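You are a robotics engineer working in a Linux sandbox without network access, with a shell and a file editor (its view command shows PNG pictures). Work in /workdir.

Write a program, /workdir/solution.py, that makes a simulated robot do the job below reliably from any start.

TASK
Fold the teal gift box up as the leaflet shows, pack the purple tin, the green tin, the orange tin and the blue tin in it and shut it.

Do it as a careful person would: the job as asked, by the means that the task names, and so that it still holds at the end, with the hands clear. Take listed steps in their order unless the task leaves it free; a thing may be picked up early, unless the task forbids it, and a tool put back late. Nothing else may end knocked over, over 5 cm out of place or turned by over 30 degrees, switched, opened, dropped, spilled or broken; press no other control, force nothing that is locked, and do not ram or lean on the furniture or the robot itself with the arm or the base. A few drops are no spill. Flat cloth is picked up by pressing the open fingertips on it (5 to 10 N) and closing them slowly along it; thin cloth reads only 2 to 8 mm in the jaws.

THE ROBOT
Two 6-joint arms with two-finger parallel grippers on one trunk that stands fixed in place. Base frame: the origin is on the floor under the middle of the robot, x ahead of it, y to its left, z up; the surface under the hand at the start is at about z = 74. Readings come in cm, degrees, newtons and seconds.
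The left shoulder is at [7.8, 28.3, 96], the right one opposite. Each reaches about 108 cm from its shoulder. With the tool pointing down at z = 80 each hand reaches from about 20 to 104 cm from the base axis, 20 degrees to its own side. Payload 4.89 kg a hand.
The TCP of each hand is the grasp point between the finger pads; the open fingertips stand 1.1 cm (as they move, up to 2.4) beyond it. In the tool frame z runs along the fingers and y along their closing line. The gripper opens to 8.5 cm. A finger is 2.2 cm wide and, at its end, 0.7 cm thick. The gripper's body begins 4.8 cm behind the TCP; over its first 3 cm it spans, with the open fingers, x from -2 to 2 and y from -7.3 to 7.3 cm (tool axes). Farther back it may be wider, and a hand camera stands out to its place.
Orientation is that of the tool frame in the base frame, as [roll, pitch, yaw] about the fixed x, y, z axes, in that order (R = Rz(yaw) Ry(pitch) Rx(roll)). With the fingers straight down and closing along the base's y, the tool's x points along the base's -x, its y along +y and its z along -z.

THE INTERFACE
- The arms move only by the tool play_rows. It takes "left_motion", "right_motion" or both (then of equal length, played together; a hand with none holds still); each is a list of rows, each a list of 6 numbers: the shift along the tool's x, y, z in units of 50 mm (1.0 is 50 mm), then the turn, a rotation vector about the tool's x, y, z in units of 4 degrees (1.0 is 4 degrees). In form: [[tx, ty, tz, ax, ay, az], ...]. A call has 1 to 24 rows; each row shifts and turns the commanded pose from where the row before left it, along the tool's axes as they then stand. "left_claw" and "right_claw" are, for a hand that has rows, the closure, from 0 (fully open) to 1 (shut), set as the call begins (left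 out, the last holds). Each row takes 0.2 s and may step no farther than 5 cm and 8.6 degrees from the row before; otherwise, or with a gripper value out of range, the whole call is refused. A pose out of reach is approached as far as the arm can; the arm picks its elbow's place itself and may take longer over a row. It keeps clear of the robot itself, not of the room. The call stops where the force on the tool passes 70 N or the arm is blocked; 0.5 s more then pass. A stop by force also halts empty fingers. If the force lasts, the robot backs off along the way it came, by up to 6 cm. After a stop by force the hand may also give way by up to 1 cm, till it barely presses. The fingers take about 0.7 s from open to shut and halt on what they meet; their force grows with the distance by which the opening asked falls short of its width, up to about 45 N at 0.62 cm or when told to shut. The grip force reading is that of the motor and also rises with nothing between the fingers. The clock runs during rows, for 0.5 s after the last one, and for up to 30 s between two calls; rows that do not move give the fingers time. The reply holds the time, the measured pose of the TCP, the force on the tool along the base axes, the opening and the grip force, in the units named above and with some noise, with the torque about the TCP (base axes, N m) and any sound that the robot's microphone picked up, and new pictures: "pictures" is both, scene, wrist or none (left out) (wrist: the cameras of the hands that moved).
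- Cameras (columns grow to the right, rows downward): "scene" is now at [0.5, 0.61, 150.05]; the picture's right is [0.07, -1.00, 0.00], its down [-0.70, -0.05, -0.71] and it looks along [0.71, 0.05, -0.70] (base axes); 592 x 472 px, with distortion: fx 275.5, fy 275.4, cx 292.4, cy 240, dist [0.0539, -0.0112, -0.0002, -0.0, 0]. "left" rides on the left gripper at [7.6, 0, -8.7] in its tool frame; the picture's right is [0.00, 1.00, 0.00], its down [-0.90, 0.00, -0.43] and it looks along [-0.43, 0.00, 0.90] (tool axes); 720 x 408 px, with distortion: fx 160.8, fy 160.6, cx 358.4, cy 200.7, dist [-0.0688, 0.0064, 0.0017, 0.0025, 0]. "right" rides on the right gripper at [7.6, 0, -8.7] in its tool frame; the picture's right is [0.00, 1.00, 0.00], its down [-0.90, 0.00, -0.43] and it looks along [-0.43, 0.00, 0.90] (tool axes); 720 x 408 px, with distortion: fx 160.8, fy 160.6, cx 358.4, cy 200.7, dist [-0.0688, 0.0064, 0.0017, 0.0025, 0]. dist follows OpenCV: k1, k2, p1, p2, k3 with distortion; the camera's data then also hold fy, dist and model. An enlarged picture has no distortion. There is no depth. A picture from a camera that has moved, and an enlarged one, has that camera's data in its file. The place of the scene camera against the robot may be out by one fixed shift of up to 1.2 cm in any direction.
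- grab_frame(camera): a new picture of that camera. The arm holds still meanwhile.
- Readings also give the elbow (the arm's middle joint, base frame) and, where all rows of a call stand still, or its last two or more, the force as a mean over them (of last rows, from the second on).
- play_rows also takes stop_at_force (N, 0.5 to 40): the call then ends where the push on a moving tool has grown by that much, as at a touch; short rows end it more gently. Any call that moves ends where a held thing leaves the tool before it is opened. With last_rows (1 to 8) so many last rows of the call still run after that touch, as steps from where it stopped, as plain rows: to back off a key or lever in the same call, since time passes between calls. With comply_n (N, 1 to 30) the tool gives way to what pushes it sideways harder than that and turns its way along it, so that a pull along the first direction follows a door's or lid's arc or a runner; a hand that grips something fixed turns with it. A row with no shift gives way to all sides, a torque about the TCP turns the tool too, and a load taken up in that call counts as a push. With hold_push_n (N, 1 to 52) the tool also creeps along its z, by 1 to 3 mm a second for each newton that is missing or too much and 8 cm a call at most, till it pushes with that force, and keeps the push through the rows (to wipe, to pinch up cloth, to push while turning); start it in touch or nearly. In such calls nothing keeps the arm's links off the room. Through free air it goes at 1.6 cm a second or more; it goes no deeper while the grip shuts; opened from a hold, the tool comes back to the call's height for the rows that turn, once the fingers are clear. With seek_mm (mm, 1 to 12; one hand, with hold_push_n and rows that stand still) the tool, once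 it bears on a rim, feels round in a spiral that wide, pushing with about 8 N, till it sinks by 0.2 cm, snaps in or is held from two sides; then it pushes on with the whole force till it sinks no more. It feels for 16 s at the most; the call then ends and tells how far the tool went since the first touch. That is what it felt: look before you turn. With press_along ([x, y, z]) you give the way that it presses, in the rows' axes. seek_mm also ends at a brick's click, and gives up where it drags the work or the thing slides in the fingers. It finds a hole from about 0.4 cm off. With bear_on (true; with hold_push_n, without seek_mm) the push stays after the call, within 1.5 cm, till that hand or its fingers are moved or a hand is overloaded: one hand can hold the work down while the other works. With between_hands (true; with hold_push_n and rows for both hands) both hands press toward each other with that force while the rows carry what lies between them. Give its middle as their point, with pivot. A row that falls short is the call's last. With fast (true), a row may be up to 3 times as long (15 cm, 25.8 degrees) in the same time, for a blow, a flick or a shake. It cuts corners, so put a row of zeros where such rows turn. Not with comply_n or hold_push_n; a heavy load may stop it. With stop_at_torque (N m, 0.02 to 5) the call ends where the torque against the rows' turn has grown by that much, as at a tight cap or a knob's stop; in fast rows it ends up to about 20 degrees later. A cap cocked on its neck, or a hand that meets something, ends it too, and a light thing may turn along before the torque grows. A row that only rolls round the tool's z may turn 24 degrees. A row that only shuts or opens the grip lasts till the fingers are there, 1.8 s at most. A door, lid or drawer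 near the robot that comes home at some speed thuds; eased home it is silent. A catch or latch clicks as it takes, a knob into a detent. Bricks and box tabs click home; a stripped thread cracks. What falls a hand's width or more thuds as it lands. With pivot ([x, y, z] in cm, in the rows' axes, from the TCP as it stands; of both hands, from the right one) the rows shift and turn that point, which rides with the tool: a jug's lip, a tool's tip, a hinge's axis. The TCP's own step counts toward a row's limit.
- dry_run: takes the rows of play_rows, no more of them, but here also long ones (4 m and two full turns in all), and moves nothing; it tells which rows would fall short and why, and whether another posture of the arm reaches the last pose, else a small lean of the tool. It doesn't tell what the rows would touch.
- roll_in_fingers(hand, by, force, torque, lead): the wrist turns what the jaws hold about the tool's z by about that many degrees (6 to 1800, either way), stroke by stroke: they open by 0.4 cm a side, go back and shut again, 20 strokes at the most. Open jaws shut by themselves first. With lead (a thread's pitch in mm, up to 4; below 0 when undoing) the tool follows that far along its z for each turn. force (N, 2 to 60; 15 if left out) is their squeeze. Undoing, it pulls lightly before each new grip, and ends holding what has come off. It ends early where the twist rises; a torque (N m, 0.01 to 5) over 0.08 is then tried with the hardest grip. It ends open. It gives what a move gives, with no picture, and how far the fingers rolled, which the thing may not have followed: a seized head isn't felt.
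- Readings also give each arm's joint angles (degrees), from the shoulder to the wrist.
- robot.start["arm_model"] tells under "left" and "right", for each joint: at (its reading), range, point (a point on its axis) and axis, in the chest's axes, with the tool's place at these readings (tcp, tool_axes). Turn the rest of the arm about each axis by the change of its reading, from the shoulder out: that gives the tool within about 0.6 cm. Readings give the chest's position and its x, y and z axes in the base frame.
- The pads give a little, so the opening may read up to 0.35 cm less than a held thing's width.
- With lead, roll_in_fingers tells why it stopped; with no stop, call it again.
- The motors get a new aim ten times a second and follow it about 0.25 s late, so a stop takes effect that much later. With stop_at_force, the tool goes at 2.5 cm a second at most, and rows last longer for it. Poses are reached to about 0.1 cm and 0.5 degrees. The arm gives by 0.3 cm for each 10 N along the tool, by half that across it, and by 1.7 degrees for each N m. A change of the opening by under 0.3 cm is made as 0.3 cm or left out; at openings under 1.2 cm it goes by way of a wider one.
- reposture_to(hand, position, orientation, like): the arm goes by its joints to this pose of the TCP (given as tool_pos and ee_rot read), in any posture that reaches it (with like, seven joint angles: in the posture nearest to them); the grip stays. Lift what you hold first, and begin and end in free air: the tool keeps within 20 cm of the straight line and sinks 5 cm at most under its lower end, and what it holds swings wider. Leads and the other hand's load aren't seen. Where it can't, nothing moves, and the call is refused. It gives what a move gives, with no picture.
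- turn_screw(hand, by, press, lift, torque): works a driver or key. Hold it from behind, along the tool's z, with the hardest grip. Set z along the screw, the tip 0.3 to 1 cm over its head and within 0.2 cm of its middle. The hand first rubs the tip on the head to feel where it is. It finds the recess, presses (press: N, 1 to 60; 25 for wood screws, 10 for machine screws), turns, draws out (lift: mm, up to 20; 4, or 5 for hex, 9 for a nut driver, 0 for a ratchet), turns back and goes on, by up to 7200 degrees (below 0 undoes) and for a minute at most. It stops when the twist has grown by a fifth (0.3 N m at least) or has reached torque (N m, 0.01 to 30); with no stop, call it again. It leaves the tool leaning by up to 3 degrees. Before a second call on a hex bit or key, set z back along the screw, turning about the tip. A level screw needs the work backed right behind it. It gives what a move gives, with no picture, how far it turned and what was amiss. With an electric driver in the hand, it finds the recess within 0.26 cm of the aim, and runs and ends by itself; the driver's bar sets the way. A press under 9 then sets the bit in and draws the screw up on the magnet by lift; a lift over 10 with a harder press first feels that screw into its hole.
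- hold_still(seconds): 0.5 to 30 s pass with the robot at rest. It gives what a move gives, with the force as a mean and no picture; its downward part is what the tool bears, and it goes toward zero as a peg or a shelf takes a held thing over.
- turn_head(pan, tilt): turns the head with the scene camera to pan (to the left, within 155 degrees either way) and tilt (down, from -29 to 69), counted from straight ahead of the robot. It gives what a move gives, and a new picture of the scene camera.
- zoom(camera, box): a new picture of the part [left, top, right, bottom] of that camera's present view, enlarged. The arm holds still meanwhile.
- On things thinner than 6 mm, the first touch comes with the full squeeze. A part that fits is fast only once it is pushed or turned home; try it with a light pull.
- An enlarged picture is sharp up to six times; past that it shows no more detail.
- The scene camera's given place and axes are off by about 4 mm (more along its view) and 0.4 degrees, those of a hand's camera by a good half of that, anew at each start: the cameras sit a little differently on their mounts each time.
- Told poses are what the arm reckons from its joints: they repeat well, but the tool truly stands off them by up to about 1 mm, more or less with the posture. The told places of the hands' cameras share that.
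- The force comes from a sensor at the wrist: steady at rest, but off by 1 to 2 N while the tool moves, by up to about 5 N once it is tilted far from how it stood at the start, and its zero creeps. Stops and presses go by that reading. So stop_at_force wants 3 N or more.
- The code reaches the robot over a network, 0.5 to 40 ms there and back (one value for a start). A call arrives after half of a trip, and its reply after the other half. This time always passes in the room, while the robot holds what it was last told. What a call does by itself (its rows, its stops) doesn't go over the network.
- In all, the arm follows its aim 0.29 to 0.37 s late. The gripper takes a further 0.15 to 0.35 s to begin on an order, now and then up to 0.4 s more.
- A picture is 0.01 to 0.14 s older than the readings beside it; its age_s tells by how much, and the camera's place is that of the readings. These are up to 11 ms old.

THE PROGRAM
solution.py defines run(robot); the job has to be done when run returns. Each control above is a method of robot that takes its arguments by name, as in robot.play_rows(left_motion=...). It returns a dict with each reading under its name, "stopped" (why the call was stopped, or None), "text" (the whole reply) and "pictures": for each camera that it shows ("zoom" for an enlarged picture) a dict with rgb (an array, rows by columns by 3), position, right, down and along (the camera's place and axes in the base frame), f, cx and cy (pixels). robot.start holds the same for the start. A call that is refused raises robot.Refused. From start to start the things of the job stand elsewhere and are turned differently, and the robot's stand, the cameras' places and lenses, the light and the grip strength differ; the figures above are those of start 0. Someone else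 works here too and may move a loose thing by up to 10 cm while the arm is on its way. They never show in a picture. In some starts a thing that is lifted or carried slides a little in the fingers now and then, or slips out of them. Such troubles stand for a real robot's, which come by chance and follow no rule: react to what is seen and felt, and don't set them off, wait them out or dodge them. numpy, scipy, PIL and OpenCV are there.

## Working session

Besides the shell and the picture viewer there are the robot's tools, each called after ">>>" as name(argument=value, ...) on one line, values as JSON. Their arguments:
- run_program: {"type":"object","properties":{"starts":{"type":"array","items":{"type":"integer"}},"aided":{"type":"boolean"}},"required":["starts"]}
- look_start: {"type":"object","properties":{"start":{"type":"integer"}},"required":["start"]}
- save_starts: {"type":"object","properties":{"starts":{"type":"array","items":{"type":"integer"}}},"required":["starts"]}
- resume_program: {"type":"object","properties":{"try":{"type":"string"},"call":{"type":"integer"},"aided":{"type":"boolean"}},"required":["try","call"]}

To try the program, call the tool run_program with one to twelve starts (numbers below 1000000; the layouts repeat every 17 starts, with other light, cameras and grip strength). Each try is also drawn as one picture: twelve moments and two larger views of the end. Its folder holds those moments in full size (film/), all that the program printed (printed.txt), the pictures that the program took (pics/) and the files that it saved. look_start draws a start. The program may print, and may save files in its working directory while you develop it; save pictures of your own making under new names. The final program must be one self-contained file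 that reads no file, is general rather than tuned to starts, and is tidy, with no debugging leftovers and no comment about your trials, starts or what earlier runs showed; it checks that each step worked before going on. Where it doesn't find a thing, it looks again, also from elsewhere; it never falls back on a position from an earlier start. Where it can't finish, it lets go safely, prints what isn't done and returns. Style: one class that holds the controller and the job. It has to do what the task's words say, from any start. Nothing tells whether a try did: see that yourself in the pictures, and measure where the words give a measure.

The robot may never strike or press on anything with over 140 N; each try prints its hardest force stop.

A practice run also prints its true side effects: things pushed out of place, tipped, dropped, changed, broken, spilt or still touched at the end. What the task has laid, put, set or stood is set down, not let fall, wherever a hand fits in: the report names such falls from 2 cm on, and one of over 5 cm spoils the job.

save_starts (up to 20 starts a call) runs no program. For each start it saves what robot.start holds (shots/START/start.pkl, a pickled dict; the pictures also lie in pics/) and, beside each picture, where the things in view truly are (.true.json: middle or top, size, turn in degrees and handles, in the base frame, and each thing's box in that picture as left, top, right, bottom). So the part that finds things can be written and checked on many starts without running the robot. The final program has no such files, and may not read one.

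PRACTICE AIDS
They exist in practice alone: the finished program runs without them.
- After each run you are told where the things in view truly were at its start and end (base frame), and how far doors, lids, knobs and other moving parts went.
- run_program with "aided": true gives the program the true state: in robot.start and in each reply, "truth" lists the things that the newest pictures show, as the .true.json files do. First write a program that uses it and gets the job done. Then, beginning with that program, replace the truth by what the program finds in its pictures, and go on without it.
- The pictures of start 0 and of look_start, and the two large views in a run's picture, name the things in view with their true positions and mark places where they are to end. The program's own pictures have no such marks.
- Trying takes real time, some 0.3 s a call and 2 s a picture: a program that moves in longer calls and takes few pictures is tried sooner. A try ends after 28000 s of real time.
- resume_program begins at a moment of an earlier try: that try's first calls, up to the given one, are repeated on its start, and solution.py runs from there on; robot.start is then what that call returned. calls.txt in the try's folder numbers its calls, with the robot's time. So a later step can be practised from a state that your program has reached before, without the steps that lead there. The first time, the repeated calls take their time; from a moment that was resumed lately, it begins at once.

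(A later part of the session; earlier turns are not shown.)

>>> run_program(starts=[362,363,364,365,366,367,368,369,370,373])

```text
start 362: the program ran to its end; ended at 813 s after 373 calls; force stops 0; side effects: none; picture: runs/151_start362/film.png
truly, at the start (base frame, cm): teal gift box middle [70.0, -7.3, 74.1], turned 25.0 degrees; purple tin middle [94.1, -33.0, 75.1], turned -11.0 degrees; teal gift box inside top [69.9, -7.1, 74.3], turned 25.0 degrees; green tin middle [82.4, 14.8, 75.1], turned 61.0 degrees; orange tin middle [77.0, -38.0, 75.1], turned -150.0 degrees; blue tin middle [74.2, 25.6, 75.1], turned -112.0 degrees; teal gift box lid flap middle [57.0, 20.8, 74.1], turned to 0.0 degrees (shut 90.0, open 0.0); teal gift box lid middle [61.1, 11.9, 74.1], turned to -0.0 degrees (shut 90.0, open 0.0); teal gift box right lid wing middle [69.5, 16.1, 74.1], turned to 0.0 degrees (shut 90.0, open 0.0); teal gift box left lid wing middle [52.5, 8.2, 74.1], turned to 0.0 degrees (shut 90.0, open 0.0); teal gift box back wall middle [65.4, 2.5, 74.1], turned to -0.0 degrees (shut 90.0, open 0.0); teal gift box left front ear middle [65.3, -21.6, 74.1], turned to -0.0 degrees (shut 90.0, open 0.0); teal gift box right back ear middle [74.8, 6.8, 74.1], turned to 0.0 degrees (shut 90.0, open 0.0); teal gift box left back ear middle [56.1, -1.9, 74.1], turned to 0.0 degrees (shut 90.0, open 0.0); teal gift box left side middle [60.6, -11.6, 74.1], turned to 0.0 degrees (shut 90.0, open 0.0); teal gift box inner wall middle [76.6, -21.6, 74.1], turned to 0.0 degrees (shut 90.0, open 0.0)
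truly, at the end (base frame, cm): teal gift box middle [71.1, -6.8, 74.1], turned 0.0 degrees; purple tin middle [74.1, -9.8, 75.4], turned -68.0 degrees; teal gift box inside top [71.1, -6.7, 74.3], turned 0.0 degrees; green tin middle [74.4, -3.5, 75.4], turned 125.0 degrees; orange tin middle [67.6, -9.9, 75.4], turned -109.0 degrees; blue tin middle [68.2, -3.6, 75.4], turned -144.0 degrees
truly, parts that move: teal gift box lid flap turns from 90 (shut) to 0 (open) degrees: 0 at the start, 0 to 95.9 on the way, 85.9 at the end; teal gift box lid turns from 90 (shut) to 0 (open) degrees: -0 at the start, -1 to 93.5 on the way, 93.5 at the end; teal gift box right lid wing turns from 90 (shut) to 0 (open) degrees: 0 at the start, 0 to 162.5 on the way, 96.3 at the end; teal gift box left lid wing turns from 90 (shut) to 0 (open) degrees: 0 at the start, 0 to 163.4 on the way, 96.8 at the end; teal gift box back wall turns from 90 (shut) to 0 (open) degrees: -0 at the start, -0.2 to 87.1 on the way, 87.1 at the end; teal gift box left front ear turns from 90 (shut) to 0 (open) degrees: -0 at the start, -23.4 to 162.6 on the way, 89.5 at the end; teal gift box right back ear turns from 90 (shut) to 0 (open) degrees: 0 at the start, -23.8 to 150 on the way, 86.4 at the end; teal gift box left back ear turns from 90 (shut) to 0 (open) degrees: 0 at the start, -23.3 to 150 on the way, 89.3 at the end
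The box is folded, packed and shut.

start 363: the program ran to its end; ended at 742 s after 346 calls; force stops 0; side effects: none; picture: runs/151_start363/film.png
truly, at the start (base frame, cm): teal gift box middle [75.9, -8.5, 74.1], turned -12.0 degrees; purple tin middle [87.0, -31.4, 75.1], turned 160.0 degrees; teal gift box inside top [75.9, -8.3, 74.3], turned -12.0 degrees; green tin middle [78.2, 30.9, 75.1], turned -116.0 degrees; orange tin middle [81.7, -48.0, 75.1], turned 165.0 degrees; blue tin middle [89.3, 31.8, 75.1], turned -173.0 degrees; teal gift box left lid wing middle [71.2, 14.4, 74.1], turned to 0.0 degrees (shut 90.0, open 0.0); teal gift box left back ear middle [68.1, 4.2, 74.1], turned to 0.0 degrees (shut 90.0, open 0.0); teal gift box lid middle [80.3, 12.2, 74.1], turned to 0.0 degrees (shut 90.0, open 0.0); teal gift box lid flap middle [82.4, 21.8, 74.1], turned to 0.0 degrees (shut 90.0, open 0.0); teal gift box back wall middle [78.2, 2.1, 74.1], turned to -0.0 degrees (shut 90.0, open 0.0); teal gift box inner wall middle [72.5, -23.9, 74.1], turned to 0.0 degrees (shut 90.0, open 0.0); teal gift box left side middle [65.8, -6.3, 74.1], turned to 0.0 degrees (shut 90.0, open 0.0); teal gift box wall top middle [73.1, -21.5, 74.1], turned to 0.0 degrees (shut 90.0, open 0.0); teal gift box right lid wing middle [89.5, 10.5, 74.1], turned to 0.0 degrees (shut 90.0, open 0.0); teal gift box front wall middle [73.6, -19.1, 74.1], turned to -0.0 degrees (shut 90.0, open 0.0)
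truly, at the end (base frame, cm): teal gift box middle [76.1, -6.8, 74.1], turned -1.0 degrees; purple tin middle [78.9, -9.6, 75.4], turned 106.0 degrees; teal gift box inside top [76.1, -6.6, 74.3], turned -1.0 degrees; green tin middle [79.2, -3.5, 75.4], turned 26.0 degrees; orange tin middle [72.4, -10.1, 75.4], turned -146.0 degrees; blue tin middle [73.0, -3.4, 75.4], turned 147.0 degrees
truly, parts that move: teal gift box left lid wing turns from 90 (shut) to 0 (open) degrees: 0 at the start, 0 to 164.4 on the way, 97.4 at the end; teal gift box left back ear turns from 90 (shut) to 0 (open) degrees: 0 at the start, -19.8 to 149.5 on the way, 89.3 at the end; teal gift box lid turns from 90 (shut) to 0 (open) degrees: 0 at the start, -1.2 to 93.8 on the way, 93.8 at the end; teal gift box lid flap turns from 90 (shut) to 0 (open) degrees: 0 at the start, 0 to 95.3 on the way, 85.7 at the end; teal gift box back wall turns from 90 (shut) to 0 (open) degrees: -0 at the start, -0.2 to 87.2 on the way, 87.2 at the end; teal gift box inner wall turns from 90 (shut) to 0 (open) degrees: 0 at the start, 0 to 107.6 on the way, 89.3 at the end; teal gift box left side turns from 90 (shut) to 0 (open) degrees: 0 at the start, 0 to 143 on the way, 89.3 at the end; teal gift box wall top turns from 90 (shut) to 0 (open) degrees: 0 at the start, 0 to 97.8 on the way, 89.7 at the end
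The box is folded, packed and shut.

start 364: the program ran to its end; ended at 935 s after 464 calls; force stops 0; side effects: none; picture: runs/151_start364/film.png
truly, at the start (base frame, cm): teal gift box middle [73.6, 7.1, 74.1], turned -48.0 degrees; purple tin middle [68.8, -32.4, 75.1], turned -25.0 degrees; teal gift box inside top [73.7, 7.2, 74.3], turned -48.0 degrees; green tin middle [74.9, 33.3, 75.1], turned -111.0 degrees; orange tin middle [73.7, -17.5, 75.1], turned 115.0 degrees; blue tin middle [87.8, 41.2, 75.1], turned -176.0 degrees; teal gift box left back ear middle [74.8, 22.0, 74.1], turned to 0.0 degrees (shut 90.0, open 0.0); teal gift box left side middle [66.8, 14.8, 74.1], turned to 0.0 degrees (shut 90.0, open 0.0); teal gift box left lid wing middle [83.4, 28.4, 74.1], turned to 0.0 degrees (shut 90.0, open 0.0); teal gift box left front ear middle [58.5, 7.5, 74.1], turned to -0.0 degrees (shut 90.0, open 0.0); teal gift box back wall middle [81.7, 14.3, 74.1], turned to -0.0 degrees (shut 90.0, open 0.0); teal gift box inner wall middle [61.9, -3.4, 74.1], turned to 0.0 degrees (shut 90.0, open 0.0); teal gift box wall top middle [63.7, -1.7, 74.1], turned to -0.0 degrees (shut 90.0, open 0.0); teal gift box lid middle [89.4, 21.2, 74.1], turned to 0.0 degrees (shut 90.0, open 0.0); teal gift box right front ear middle [72.2, -7.9, 74.1], turned to -0.0 degrees (shut 90.0, open 0.0); teal gift box front wall middle [65.5, -0.1, 74.1], turned to -0.0 degrees (shut 90.0, open 0.0)
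truly, at the end (base frame, cm): teal gift box middle [70.7, -6.9, 74.1], turned -1.0 degrees; blue tin middle [67.4, -3.5, 75.4], turned 142.0 degrees
truly, parts that move: teal gift box left back ear turns from 90 (shut) to 0 (open) degrees: 0 at the start, -14.6 to 150.6 on the way, 89.3 at the end; teal gift box left side turns from 90 (shut) to 0 (open) degrees: 0 at the start, 0 to 141.4 on the way, 89.6 at the end; teal gift box left lid wing turns from 90 (shut) to 0 (open) degrees: 0 at the start, 0 to 162.4 on the way, 96.2 at the end; teal gift box left front ear turns from 90 (shut) to 0 (open) degrees: -0 at the start, -14.7 to 161.3 on the way, 89.5 at the end; teal gift box back wall turns from 90 (shut) to 0 (open) degrees: -0 at the start, -1.2 to 87.2 on the way, 87.2 at the end; teal gift box inner wall turns from 90 (shut) to 0 (open) degrees: 0 at the start, 0 to 109.4 on the way, 86.2 at the end; teal gift box wall top turns from 90 (shut) to 0 (open) degrees: -0 at the start, -0 to 98 on the way, 92.9 at the end; teal gift box lid turns from 90 (shut) to 0 (open) degrees: 0 at the start, -3 to 94 on the way, 94 at the end
The box is folded, packed and shut.

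start 365: the program ran to its end; ended at 801 s after 384 calls; force stops 0; side effects: none; picture: runs/151_start365/film.png
truly, at the start (base frame, cm): teal gift box middle [79.2, -15.5, 74.1], turned 22.0 degrees; purple tin middle [68.1, -38.1, 75.1], turned -109.0 degrees; teal gift box inside top [79.1, -15.3, 74.3], turned 22.0 degrees; green tin middle [70.5, 23.7, 75.1], turned 29.0 degrees; orange tin middle [93.4, -38.6, 75.1], turned -25.0 degrees; blue tin middle [81.1, 29.6, 75.1], turned 25.0 degrees; teal gift box lid flap middle [67.8, 13.4, 74.1], turned to 0.0 degrees (shut 90.0, open 0.0); teal gift box left lid wing middle [62.6, 1.0, 74.1], turned to 0.0 degrees (shut 90.0, open 0.0); teal gift box left front ear middle [73.7, -29.5, 74.1], turned to -0.0 degrees (shut 90.0, open 0.0); teal gift box left side middle [69.6, -19.2, 74.1], turned to 0.0 degrees (shut 90.0, open 0.0); teal gift box lid middle [71.4, 4.2, 74.1], turned to 0.0 degrees (shut 90.0, open 0.0); teal gift box left back ear middle [65.7, -9.2, 74.1], turned to 0.0 degrees (shut 90.0, open 0.0); teal gift box front wall middle [83.2, -25.5, 74.1], turned to -0.0 degrees (shut 90.0, open 0.0); teal gift box wall top middle [84.1, -27.8, 74.1], turned to 0.0 degrees (shut 90.0, open 0.0); teal gift box right lid wing middle [80.0, 7.9, 74.1], turned to 0.0 degrees (shut 90.0, open 0.0); teal gift box inner wall middle [85.0, -30.1, 74.1], turned to 0.0 degrees (shut 90.0, open 0.0)
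truly, at the end (base frame, cm): teal gift box middle [71.3, -7.0, 74.1], turned 0.0 degrees; purple tin middle [74.7, -10.2, 75.4], turned -157.0 degrees; teal gift box inside top [71.3, -6.8, 74.3], turned 0.0 degrees; green tin middle [74.4, -3.6, 75.4], turned 74.0 degrees; orange tin middle [68.2, -9.9, 75.4], turned 18.0 degrees; blue tin middle [68.2, -3.8, 75.4], turned -10.0 degrees
truly, parts that move: teal gift box lid flap turns from 90 (shut) to 0 (open) degrees: 0 at the start, 0 to 94.8 on the way, 85.7 at the end; teal gift box left lid wing turns from 90 (shut) to 0 (open) degrees: 0 at the start, 0 to 163.6 on the way, 96.8 at the end; teal gift box left front ear turns from 90 (shut) to 0 (open) degrees: -0 at the start, -22.6 to 160.8 on the way, 89.5 at the end; teal gift box left side turns from 90 (shut) to 0 (open) degrees: 0 at the start, 0 to 144 on the way, 89.4 at the end; teal gift box lid turns from 90 (shut) to 0 (open) degrees: 0 at the start, -1.2 to 93.8 on the way, 93.8 at the end; teal gift box left back ear turns from 90 (shut) to 0 (open) degrees: 0 at the start, -22.6 to 150.1 on the way, 89.3 at the end; teal gift box front wall turns from 90 (shut) to 0 (open) degrees: -0 at the start, -0.2 to 92.9 on the way, 89.3 at the end; teal gift box wall top turns from 90 (shut) to 0 (open) degrees: 0 at the start, 0 to 98 on the way, 91.1 at the end
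The box is folded, packed and shut.

start 366: the program ran to its end; ended at 726 s after 332 calls; force stops 0; side effects: none; picture: runs/151_start366/film.png
truly, at the start (base frame, cm): teal gift box middle [73.8, 3.3, 74.1], turned 172.0 degrees; purple tin middle [80.6, -37.0, 75.1], turned 118.0 degrees; teal gift box inside top [73.8, 3.1, 74.3], turned 172.0 degrees; green tin middle [77.3, 30.3, 75.1], turned -110.0 degrees; orange tin middle [68.4, -39.8, 75.1], turned 86.0 degrees; blue tin middle [95.5, 27.4, 75.1], turned -130.0 degrees; teal gift box lid flap middle [69.5, -27.4, 74.1], turned to 0.0 degrees (shut 90.0, open 0.0); teal gift box lid middle [70.9, -17.6, 74.1], turned to 0.0 degrees (shut 90.0, open 0.0); teal gift box right lid wing middle [61.6, -16.6, 74.1], turned to 0.0 degrees (shut 90.0, open 0.0); teal gift box right front ear middle [65.1, 15.6, 74.1], turned to -0.0 degrees (shut 90.0, open 0.0); teal gift box left lid wing middle [80.1, -19.2, 74.1], turned to 0.0 degrees (shut 90.0, open 0.0); teal gift box inner wall middle [76.0, 18.9, 74.1], turned to 0.0 degrees (shut 90.0, open 0.0); teal gift box wall top middle [75.6, 16.5, 74.1], turned to -0.0 degrees (shut 90.0, open 0.0); teal gift box front wall middle [75.3, 14.0, 74.1], turned to -0.0 degrees (shut 90.0, open 0.0); teal gift box back wall middle [72.3, -7.4, 74.1], turned to -0.0 degrees (shut 90.0, open 0.0); teal gift box right back ear middle [62.1, -6.0, 74.1], turned to 0.0 degrees (shut 90.0, open 0.0)
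truly, at the end (base frame, cm): teal gift box middle [71.5, 7.0, 74.1], turned -178.0 degrees; purple tin middle [74.8, 3.8, 75.4], turned 71.0 degrees; teal gift box inside top [71.5, 6.8, 74.3], turned -178.0 degrees; green tin middle [74.5, 9.9, 75.4], turned -54.0 degrees; orange tin middle [68.5, 3.6, 75.4], turned 130.0 degrees; blue tin middle [68.0, 10.1, 75.4], turned -165.0 degrees
truly, parts that move: teal gift box lid flap turns from 90 (shut) to 0 (open) degrees: 0 at the start, 0 to 94.7 on the way, 85.5 at the end; teal gift box lid turns from 90 (shut) to 0 (open) degrees: 0 at the start, -0.9 to 94.1 on the way, 94.1 at the end; teal gift box right lid wing turns from 90 (shut) to 0 (open) degrees: 0 at the start, 0 to 162.1 on the way, 96 at the end; teal gift box right front ear turns from 90 (shut) to 0 (open) degrees: -0 at the start, -22.4 to 160.5 on the way, 89.5 at the end; teal gift box left lid wing turns from 90 (shut) to 0 (open) degrees: 0 at the start, 0 to 160.4 on the way, 94.9 at the end; teal gift box inner wall turns from 90 (shut) to 0 (open) degrees: 0 at the start, 0 to 108.1 on the way, 88.9 at the end; teal gift box wall top turns from 90 (shut) to 0 (open) degrees: -0 at the start, -0 to 97.5 on the way, 90.2 at the end; teal gift box front wall turns from 90 (shut) to 0 (open) degrees: -0 at the start, -0.2 to 93.5 on the way, 89.3 at the end
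The box is folded, packed and shut.

start 367: the program ran to its end; ended at 701 s after 330 calls; force stops 0; side effects: none; picture: runs/151_start367/film.png
truly, at the start (base frame, cm): teal gift box middle [74.5, -9.8, 74.1], turned 9.0 degrees; purple tin middle [76.1, -33.7, 75.1], turned -42.0 degrees; teal gift box inside top [74.5, -9.6, 74.3], turned 9.0 degrees; green tin middle [87.7, 28.7, 75.1], turned 72.0 degrees; orange tin middle [87.8, -34.6, 75.1], turned 175.0 degrees; blue tin middle [90.6, 18.8, 75.1], turned -74.0 degrees; teal gift box lid flap middle [69.9, 20.8, 74.1], turned to 0.0 degrees (shut 90.0, open 0.0); teal gift box left front ear middle [66.0, -22.2, 74.1], turned to -0.0 degrees (shut 90.0, open 0.0); teal gift box lid middle [71.3, 11.1, 74.1], turned to 0.0 degrees (shut 90.0, open 0.0); teal gift box inner wall middle [76.8, -25.4, 74.1], turned to 0.0 degrees (shut 90.0, open 0.0); teal gift box wall top middle [76.5, -22.9, 74.1], turned to 0.0 degrees (shut 90.0, open 0.0); teal gift box left side middle [64.3, -11.3, 74.1], turned to 0.0 degrees (shut 90.0, open 0.0); teal gift box front wall middle [76.1, -20.5, 74.1], turned to -0.0 degrees (shut 90.0, open 0.0); teal gift box right lid wing middle [80.5, 12.8, 74.1], turned to 0.0 degrees (shut 90.0, open 0.0); teal gift box left lid wing middle [62.0, 10.0, 74.1], turned to 0.0 degrees (shut 90.0, open 0.0); teal gift box back wall middle [72.9, 0.9, 74.1], turned to -0.0 degrees (shut 90.0, open 0.0)
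truly, at the end (base frame, cm): teal gift box middle [71.7, -7.0, 74.1], turned 1.0 degrees; purple tin middle [74.7, -9.7, 75.4], turned -93.0 degrees; teal gift box inside top [71.7, -6.9, 74.3], turned 1.0 degrees; green tin middle [74.8, -3.4, 75.4], turned 127.0 degrees; orange tin middle [68.4, -10.2, 75.4], turned -144.0 degrees; blue tin middle [68.4, -3.6, 75.4], turned -65.0 degrees
truly, parts that move: teal gift box lid flap turns from 90 (shut) to 0 (open) degrees: 0 at the start, 0 to 95.5 on the way, 86.6 at the end; teal gift box left front ear turns from 90 (shut) to 0 (open) degrees: -0 at the start, -13 to 161.4 on the way, 89.5 at the end; teal gift box lid turns from 90 (shut) to 0 (open) degrees: 0 at the start, -1.2 to 92.8 on the way, 92.8 at the end; teal gift box inner wall turns from 90 (shut) to 0 (open) degrees: 0 at the start, 0 to 108.7 on the way, 87.6 at the end; teal gift box wall top turns from 90 (shut) to 0 (open) degrees: 0 at the start, 0 to 98 on the way, 91.5 at the end; teal gift box left side turns from 90 (shut) to 0 (open) degrees: 0 at the start, 0 to 140.6 on the way, 89.4 at the end; teal gift box front wall turns from 90 (shut) to 0 (open) degrees: -0 at the start, -0.2 to 95.2 on the way, 89.3 at the end; teal gift box right lid wing turns from 90 (shut) to 0 (open) degrees: 0 at the start, 0 to 159.6 on the way, 94.4 at the end
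The box is folded, packed and shut.

start 368: the program ran to its end; ended at 741 s after 347 calls; force stops 0; side effects: none; picture: runs/151_start368/film.png
truly, at the start (base frame, cm): teal gift box middle [78.5, -9.0, 74.1], turned 14.0 degrees; purple tin middle [81.8, -32.9, 75.1], turned 172.0 degrees; teal gift box inside top [78.4, -8.8, 74.3], turned 14.0 degrees; green tin middle [71.9, 29.7, 75.1], turned 26.0 degrees; orange tin middle [73.7, -35.7, 75.1], turned 120.0 degrees; blue tin middle [88.8, 32.5, 75.1], turned 161.0 degrees; teal gift box left front ear middle [71.2, -22.2, 74.1], turned to -0.0 degrees (shut 90.0, open 0.0); teal gift box inner wall middle [82.4, -24.3, 74.1], turned to 0.0 degrees (shut 90.0, open 0.0); teal gift box wall top middle [81.8, -21.9, 74.1], turned to 0.0 degrees (shut 90.0, open 0.0); teal gift box front wall middle [81.2, -19.5, 74.1], turned to -0.0 degrees (shut 90.0, open 0.0); teal gift box lid flap middle [70.7, 21.0, 74.1], turned to 0.0 degrees (shut 90.0, open 0.0); teal gift box left side middle [68.5, -11.6, 74.1], turned to 0.0 degrees (shut 90.0, open 0.0); teal gift box lid middle [73.2, 11.5, 74.1], turned to 0.0 degrees (shut 90.0, open 0.0); teal gift box left lid wing middle [64.1, 9.4, 74.1], turned to 0.0 degrees (shut 90.0, open 0.0); teal gift box right front ear middle [91.2, -17.1, 74.1], turned to -0.0 degrees (shut 90.0, open 0.0); teal gift box right lid wing middle [82.2, 14.1, 74.1], turned to 0.0 degrees (shut 90.0, open 0.0)
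truly, at the end (base frame, cm): teal gift box middle [76.3, -6.9, 74.1], turned 1.0 degrees; purple tin middle [79.6, -9.8, 75.4], turned 121.0 degrees; teal gift box inside top [76.3, -6.7, 74.3], turned 1.0 degrees; green tin middle [79.5, -3.3, 75.4], turned 98.0 degrees; orange tin middle [73.2, -9.9, 75.4], turned 163.0 degrees; blue tin middle [73.2, -3.7, 75.4], turned 125.0 degrees
truly, parts that move: teal gift box left front ear turns from 90 (shut) to 0 (open) degrees: -0 at the start, -17.5 to 161 on the way, 89.5 at the end; teal gift box inner wall turns from 90 (shut) to 0 (open) degrees: 0 at the start, 0 to 107.6 on the way, 88.7 at the end; teal gift box wall top turns from 90 (shut) to 0 (open) degrees: 0 at the start, 0 to 98 on the way, 90.4 at the end; teal gift box front wall turns from 90 (shut) to 0 (open) degrees: -0 at the start, -0.2 to 93.8 on the way, 89.3 at the end; teal gift box lid flap turns from 90 (shut) to 0 (open) degrees: 0 at the start, 0 to 95.4 on the way, 86.4 at the end; teal gift box left side turns from 90 (shut) to 0 (open) degrees: 0 at the start, 0 to 142.2 on the way, 89.3 at the end; teal gift box lid turns from 90 (shut) to 0 (open) degrees: 0 at the start, -1.1 to 93 on the way, 93 at the end; teal gift box left lid wing turns from 90 (shut) to 0 (open) degrees: 0 at the start, 0 to 160.7 on the way, 95.2 at the end
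The box is folded, packed and shut.

start 369: the program ran to its end; ended at 774 s after 361 calls; force stops 0; side effects: none; picture: runs/151_start369/film.png
truly, at the start (base frame, cm): teal gift box middle [76.9, -22.6, 74.1], turned -2.0 degrees; purple tin middle [64.5, -40.5, 75.1], turned 178.0 degrees; teal gift box inside top [76.9, -22.4, 74.3], turned -2.0 degrees; green tin middle [85.1, 28.3, 75.1], turned -171.0 degrees; orange tin middle [88.0, -47.3, 75.1], turned 124.0 degrees; blue tin middle [68.3, 15.5, 75.1], turned -41.0 degrees; teal gift box left lid wing middle [68.2, -0.9, 74.1], turned to 0.0 degrees (shut 90.0, open 0.0); teal gift box lid flap middle [77.9, 8.4, 74.1], turned to 0.0 degrees (shut 90.0, open 0.0); teal gift box left front ear middle [66.3, -33.3, 74.1], turned to -0.0 degrees (shut 90.0, open 0.0); teal gift box left back ear middle [67.0, -11.5, 74.1], turned to 0.0 degrees (shut 90.0, open 0.0); teal gift box lid middle [77.6, -1.5, 74.1], turned to 0.0 degrees (shut 90.0, open 0.0); teal gift box inner wall middle [76.5, -38.4, 74.1], turned to 0.0 degrees (shut 90.0, open 0.0); teal gift box wall top middle [76.5, -35.9, 74.1], turned to -0.0 degrees (shut 90.0, open 0.0); teal gift box front wall middle [76.6, -33.4, 74.1], turned to -0.0 degrees (shut 90.0, open 0.0); teal gift box left side middle [66.6, -22.3, 74.1], turned to 0.0 degrees (shut 90.0, open 0.0); teal gift box back wall middle [77.3, -11.8, 74.1], turned to -0.0 degrees (shut 90.0, open 0.0)
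truly, at the end (base frame, cm): teal gift box middle [76.6, -7.1, 74.1], turned -4.0 degrees; purple tin middle [79.6, -10.4, 75.4], turned 127.0 degrees; teal gift box inside top [76.6, -6.9, 74.3], turned -4.0 degrees; green tin middle [80.2, -4.0, 75.4], turned -121.0 degrees; orange tin middle [73.1, -10.1, 75.4], turned 169.0 degrees; blue tin middle [73.7, -3.9, 75.4], turned -66.0 degrees
truly, parts that move: teal gift box left lid wing turns from 90 (shut) to 0 (open) degrees: 0 at the start, 0 to 160.6 on the way, 95.1 at the end; teal gift box lid flap turns from 90 (shut) to 0 (open) degrees: 0 at the start, 0 to 98.4 on the way, 86.7 at the end; teal gift box left front ear turns from 90 (shut) to 0 (open) degrees: -0 at the start, -22 to 160.3 on the way, 89.5 at the end; teal gift box left back ear turns from 90 (shut) to 0 (open) degrees: 0 at the start, -22 to 150.4 on the way, 89.3 at the end; teal gift box lid turns from 90 (shut) to 0 (open) degrees: 0 at the start, -1 to 92.6 on the way, 92.6 at the end; teal gift box inner wall turns from 90 (shut) to 0 (open) degrees: 0 at the start, 0 to 107.8 on the way, 90.2 at the end; teal gift box wall top turns from 90 (shut) to 0 (open) degrees: -0 at the start, -0 to 97.8 on the way, 88.9 at the end; teal gift box front wall turns from 90 (shut) to 0 (open) degrees: -0 at the start, -0.2 to 93.1 on the way, 89.3 at the end
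The box is folded, packed and shut.

start 370: the program ran to its end; ended at 772 s after 365 calls; force stops 0; side effects: none; picture: runs/151_start370/film.png
truly, at the start (base frame, cm): teal gift box middle [75.9, 4.2, 74.1], turned -13.0 degrees; purple tin middle [68.2, -19.3, 75.1], turned 40.0 degrees; teal gift box inside top [76.0, 4.4, 74.3], turned -13.0 degrees; green tin middle [84.0, 48.2, 75.1], turned 36.0 degrees; orange tin middle [76.5, -24.8, 75.1], turned 121.0 degrees; blue tin middle [71.9, 40.9, 75.1], turned -109.0 degrees; teal gift box inner wall middle [72.4, -11.1, 74.1], turned to 0.0 degrees (shut 90.0, open 0.0); teal gift box wall top middle [72.9, -8.8, 74.1], turned to 0.0 degrees (shut 90.0, open 0.0); teal gift box left front ear middle [63.4, -4.2, 74.1], turned to -0.0 degrees (shut 90.0, open 0.0); teal gift box front wall middle [73.5, -6.3, 74.1], turned to -0.0 degrees (shut 90.0, open 0.0); teal gift box right front ear middle [83.5, -8.8, 74.1], turned to -0.0 degrees (shut 90.0, open 0.0); teal gift box left side middle [65.9, 6.5, 74.1], turned to 0.0 degrees (shut 90.0, open 0.0); teal gift box right side middle [86.0, 1.9, 74.1], turned to 0.0 degrees (shut 90.0, open 0.0)
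truly, at the end (base frame, cm): teal gift box middle [71.6, -6.7, 74.1], turned 0.0 degrees; purple tin middle [74.6, -9.5, 75.4], turned -27.0 degrees; teal gift box inside top [71.6, -6.6, 74.3], turned 0.0 degrees; green tin middle [75.0, -3.2, 75.4], turned 76.0 degrees; orange tin middle [68.3, -9.7, 75.4], turned 148.0 degrees; blue tin middle [68.6, -3.4, 75.4], turned -153.0 degrees
truly, parts that move: teal gift box inner wall turns from 90 (shut) to 0 (open) degrees: 0 at the start, 0 to 108.8 on the way, 88.3 at the end; teal gift box wall top turns from 90 (shut) to 0 (open) degrees: 0 at the start, 0 to 97.7 on the way, 90.7 at the end; teal gift box left front ear turns from 90 (shut) to 0 (open) degrees: -0 at the start, -13.4 to 159.8 on the way, 89.5 at the end; teal gift box front wall turns from 90 (shut) to 0 (open) degrees: -0 at the start, -0.2 to 94.5 on the way, 89.3 at the end; teal gift box right front ear turns from 90 (shut) to 0 (open) degrees: -0 at the start, -23.2 to 161.7 on the way, 89.5 at the end; teal gift box left side turns from 90 (shut) to 0 (open) degrees: 0 at the start, 0 to 140.8 on the way, 89.3 at the end; teal gift box right side turns from 90 (shut) to 0 (open) degrees: 0 at the start, 0 to 144.3 on the way, 89.2 at the end; teal gift box back wall turns from 90 (shut) to 0 (open) degrees: -0 at the start, -0.2 to 87.1 on the way, 87.1 at the end
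The box is folded, packed and shut.

start 373: the program ran to its end; ended at 849 s after 392 calls; force stops 0; side effects: none; picture: runs/151_start373/film.png
truly, at the start (base frame, cm): teal gift box middle [72.5, 7.2, 74.1], turned 86.0 degrees; purple tin middle [65.1, -11.7, 75.1], turned 47.0 degrees; teal gift box inside top [72.4, 7.2, 74.3], turned 86.0 degrees; green tin middle [89.9, 27.4, 75.1], turned 61.0 degrees; orange tin middle [57.3, -17.6, 75.1], turned 119.0 degrees; blue tin middle [104.9, 23.8, 75.1], turned 132.0 degrees; teal gift box right lid wing middle [51.9, 18.2, 74.1], turned to 0.0 degrees (shut 90.0, open 0.0); teal gift box right back ear middle [62.6, 18.3, 74.1], turned to 0.0 degrees (shut 90.0, open 0.0); teal gift box left back ear middle [61.0, -2.2, 74.1], turned to 0.0 degrees (shut 90.0, open 0.0); teal gift box left lid wing middle [50.5, -0.5, 74.1], turned to 0.0 degrees (shut 90.0, open 0.0); teal gift box lid middle [51.5, 8.9, 74.1], turned to -0.0 degrees (shut 90.0, open 0.0); teal gift box lid flap middle [41.7, 9.6, 74.1], turned to 0.0 degrees (shut 90.0, open 0.0); teal gift box back wall middle [61.7, 8.0, 74.1], turned to -0.0 degrees (shut 90.0, open 0.0); teal gift box left side middle [71.7, -3.1, 74.1], turned to 0.0 degrees (shut 90.0, open 0.0); teal gift box right side middle [73.3, 17.5, 74.1], turned to 0.0 degrees (shut 90.0, open 0.0); teal gift box left front ear middle [82.7, -3.9, 74.1], turned to -0.0 degrees (shut 90.0, open 0.0)
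truly, at the end (base frame, cm): teal gift box middle [69.1, 10.5, 74.1], turned 136.0 degrees; purple tin middle [69.1, 5.9, 75.4], turned -69.0 degrees; teal gift box inside top [69.0, 10.4, 74.3], turned 136.0 degrees; green tin middle [73.7, 10.6, 75.4], turned 72.0 degrees; orange tin middle [64.4, 10.2, 75.4], turned 95.0 degrees; blue tin middle [68.7, 14.4, 75.4], turned 55.0 degrees
truly, parts that move: teal gift box right lid wing turns from 90 (shut) to 0 (open) degrees: 0 at the start, 0 to 160.3 on the way, 95 at the end; teal gift box right back ear turns from 90 (shut) to 0 (open) degrees: 0 at the start, -12.5 to 148.2 on the way, 89.3 at the end; teal gift box left back ear turns from 90 (shut) to 0 (open) degrees: 0 at the start, -12.5 to 148.8 on the way, 84.9 at the end; teal gift box left lid wing turns from 90 (shut) to 0 (open) degrees: 0 at the start, 0 to 162.2 on the way, 96 at the end; teal gift box lid turns from 90 (shut) to 0 (open) degrees: -0 at the start, -1 to 93.3 on the way, 93.3 at the end; teal gift box lid flap turns from 90 (shut) to 0 (open) degrees: 0 at the start, 0 to 95.3 on the way, 86.1 at the end; teal gift box back wall turns from 90 (shut) to 0 (open) degrees: -0 at the start, -0.2 to 87.1 on the way, 87.1 at the end; teal gift box left side turns from 90 (shut) to 0 (open) degrees: 0 at the start, 0 to 140.4 on the way, 89.1 at the end
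The box is folded, packed and shut.
```

```bash
cd /workdir; cat dev/ends.py; python3 dev/ends.py 151
```

```text
import sys, json, glob, os, importlib.util, numpy as np
from PIL import Image, ImageDraw
spec=importlib.util.spec_from_file_location('S','/workdir/dev/old/final_v2.py'); S=importlib.util.module_from_spec(spec); spec.loader.exec_module(S)
tiles=[]
for run in sorted(glob.glob(f'/workdir/runs/{sys.argv[1]}_*')):
    zs=sorted(glob.glob(run+'/pics/*_zoom.png'))
    hands=len([f for f in glob.glob(run+'/pics/*.png') if f.endswith(('left.png','right.png'))])-5
    for f in (zs[-3],zs[-1]):
        im=Image.open(f).convert('RGB'); a=np.array(im); m=S.teal_mask(a)
        import cv2
        n,lab,st,c=cv2.connectedComponentsWithStats(cv2.dilate(m.astype(np.uint8),np.ones((9,9))))
        x,y,w,h,_=st[1+st[1:,4].argmax()]; s=max(w,h*4/3)*0.56; cx,cy=x+w/2,y+h/2
        im=im.crop((cx-s,cy-s*.75,cx+s,cy+s*.75)).resize((256,192),Image.LANCZOS)
        ImageDraw.Draw(im).text((3,3),run[-3:]+f' looks{hands//2}',fill=(255,255,0)); tiles.append(im)
W=Image.new('RGB',(256*6,192*((len(tiles)+5)//6)))
for k,t in enumerate(tiles): W.paste(t,((k%6)*256,(k//6)*192))
W.save('/workdir/pics/a.png')
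```

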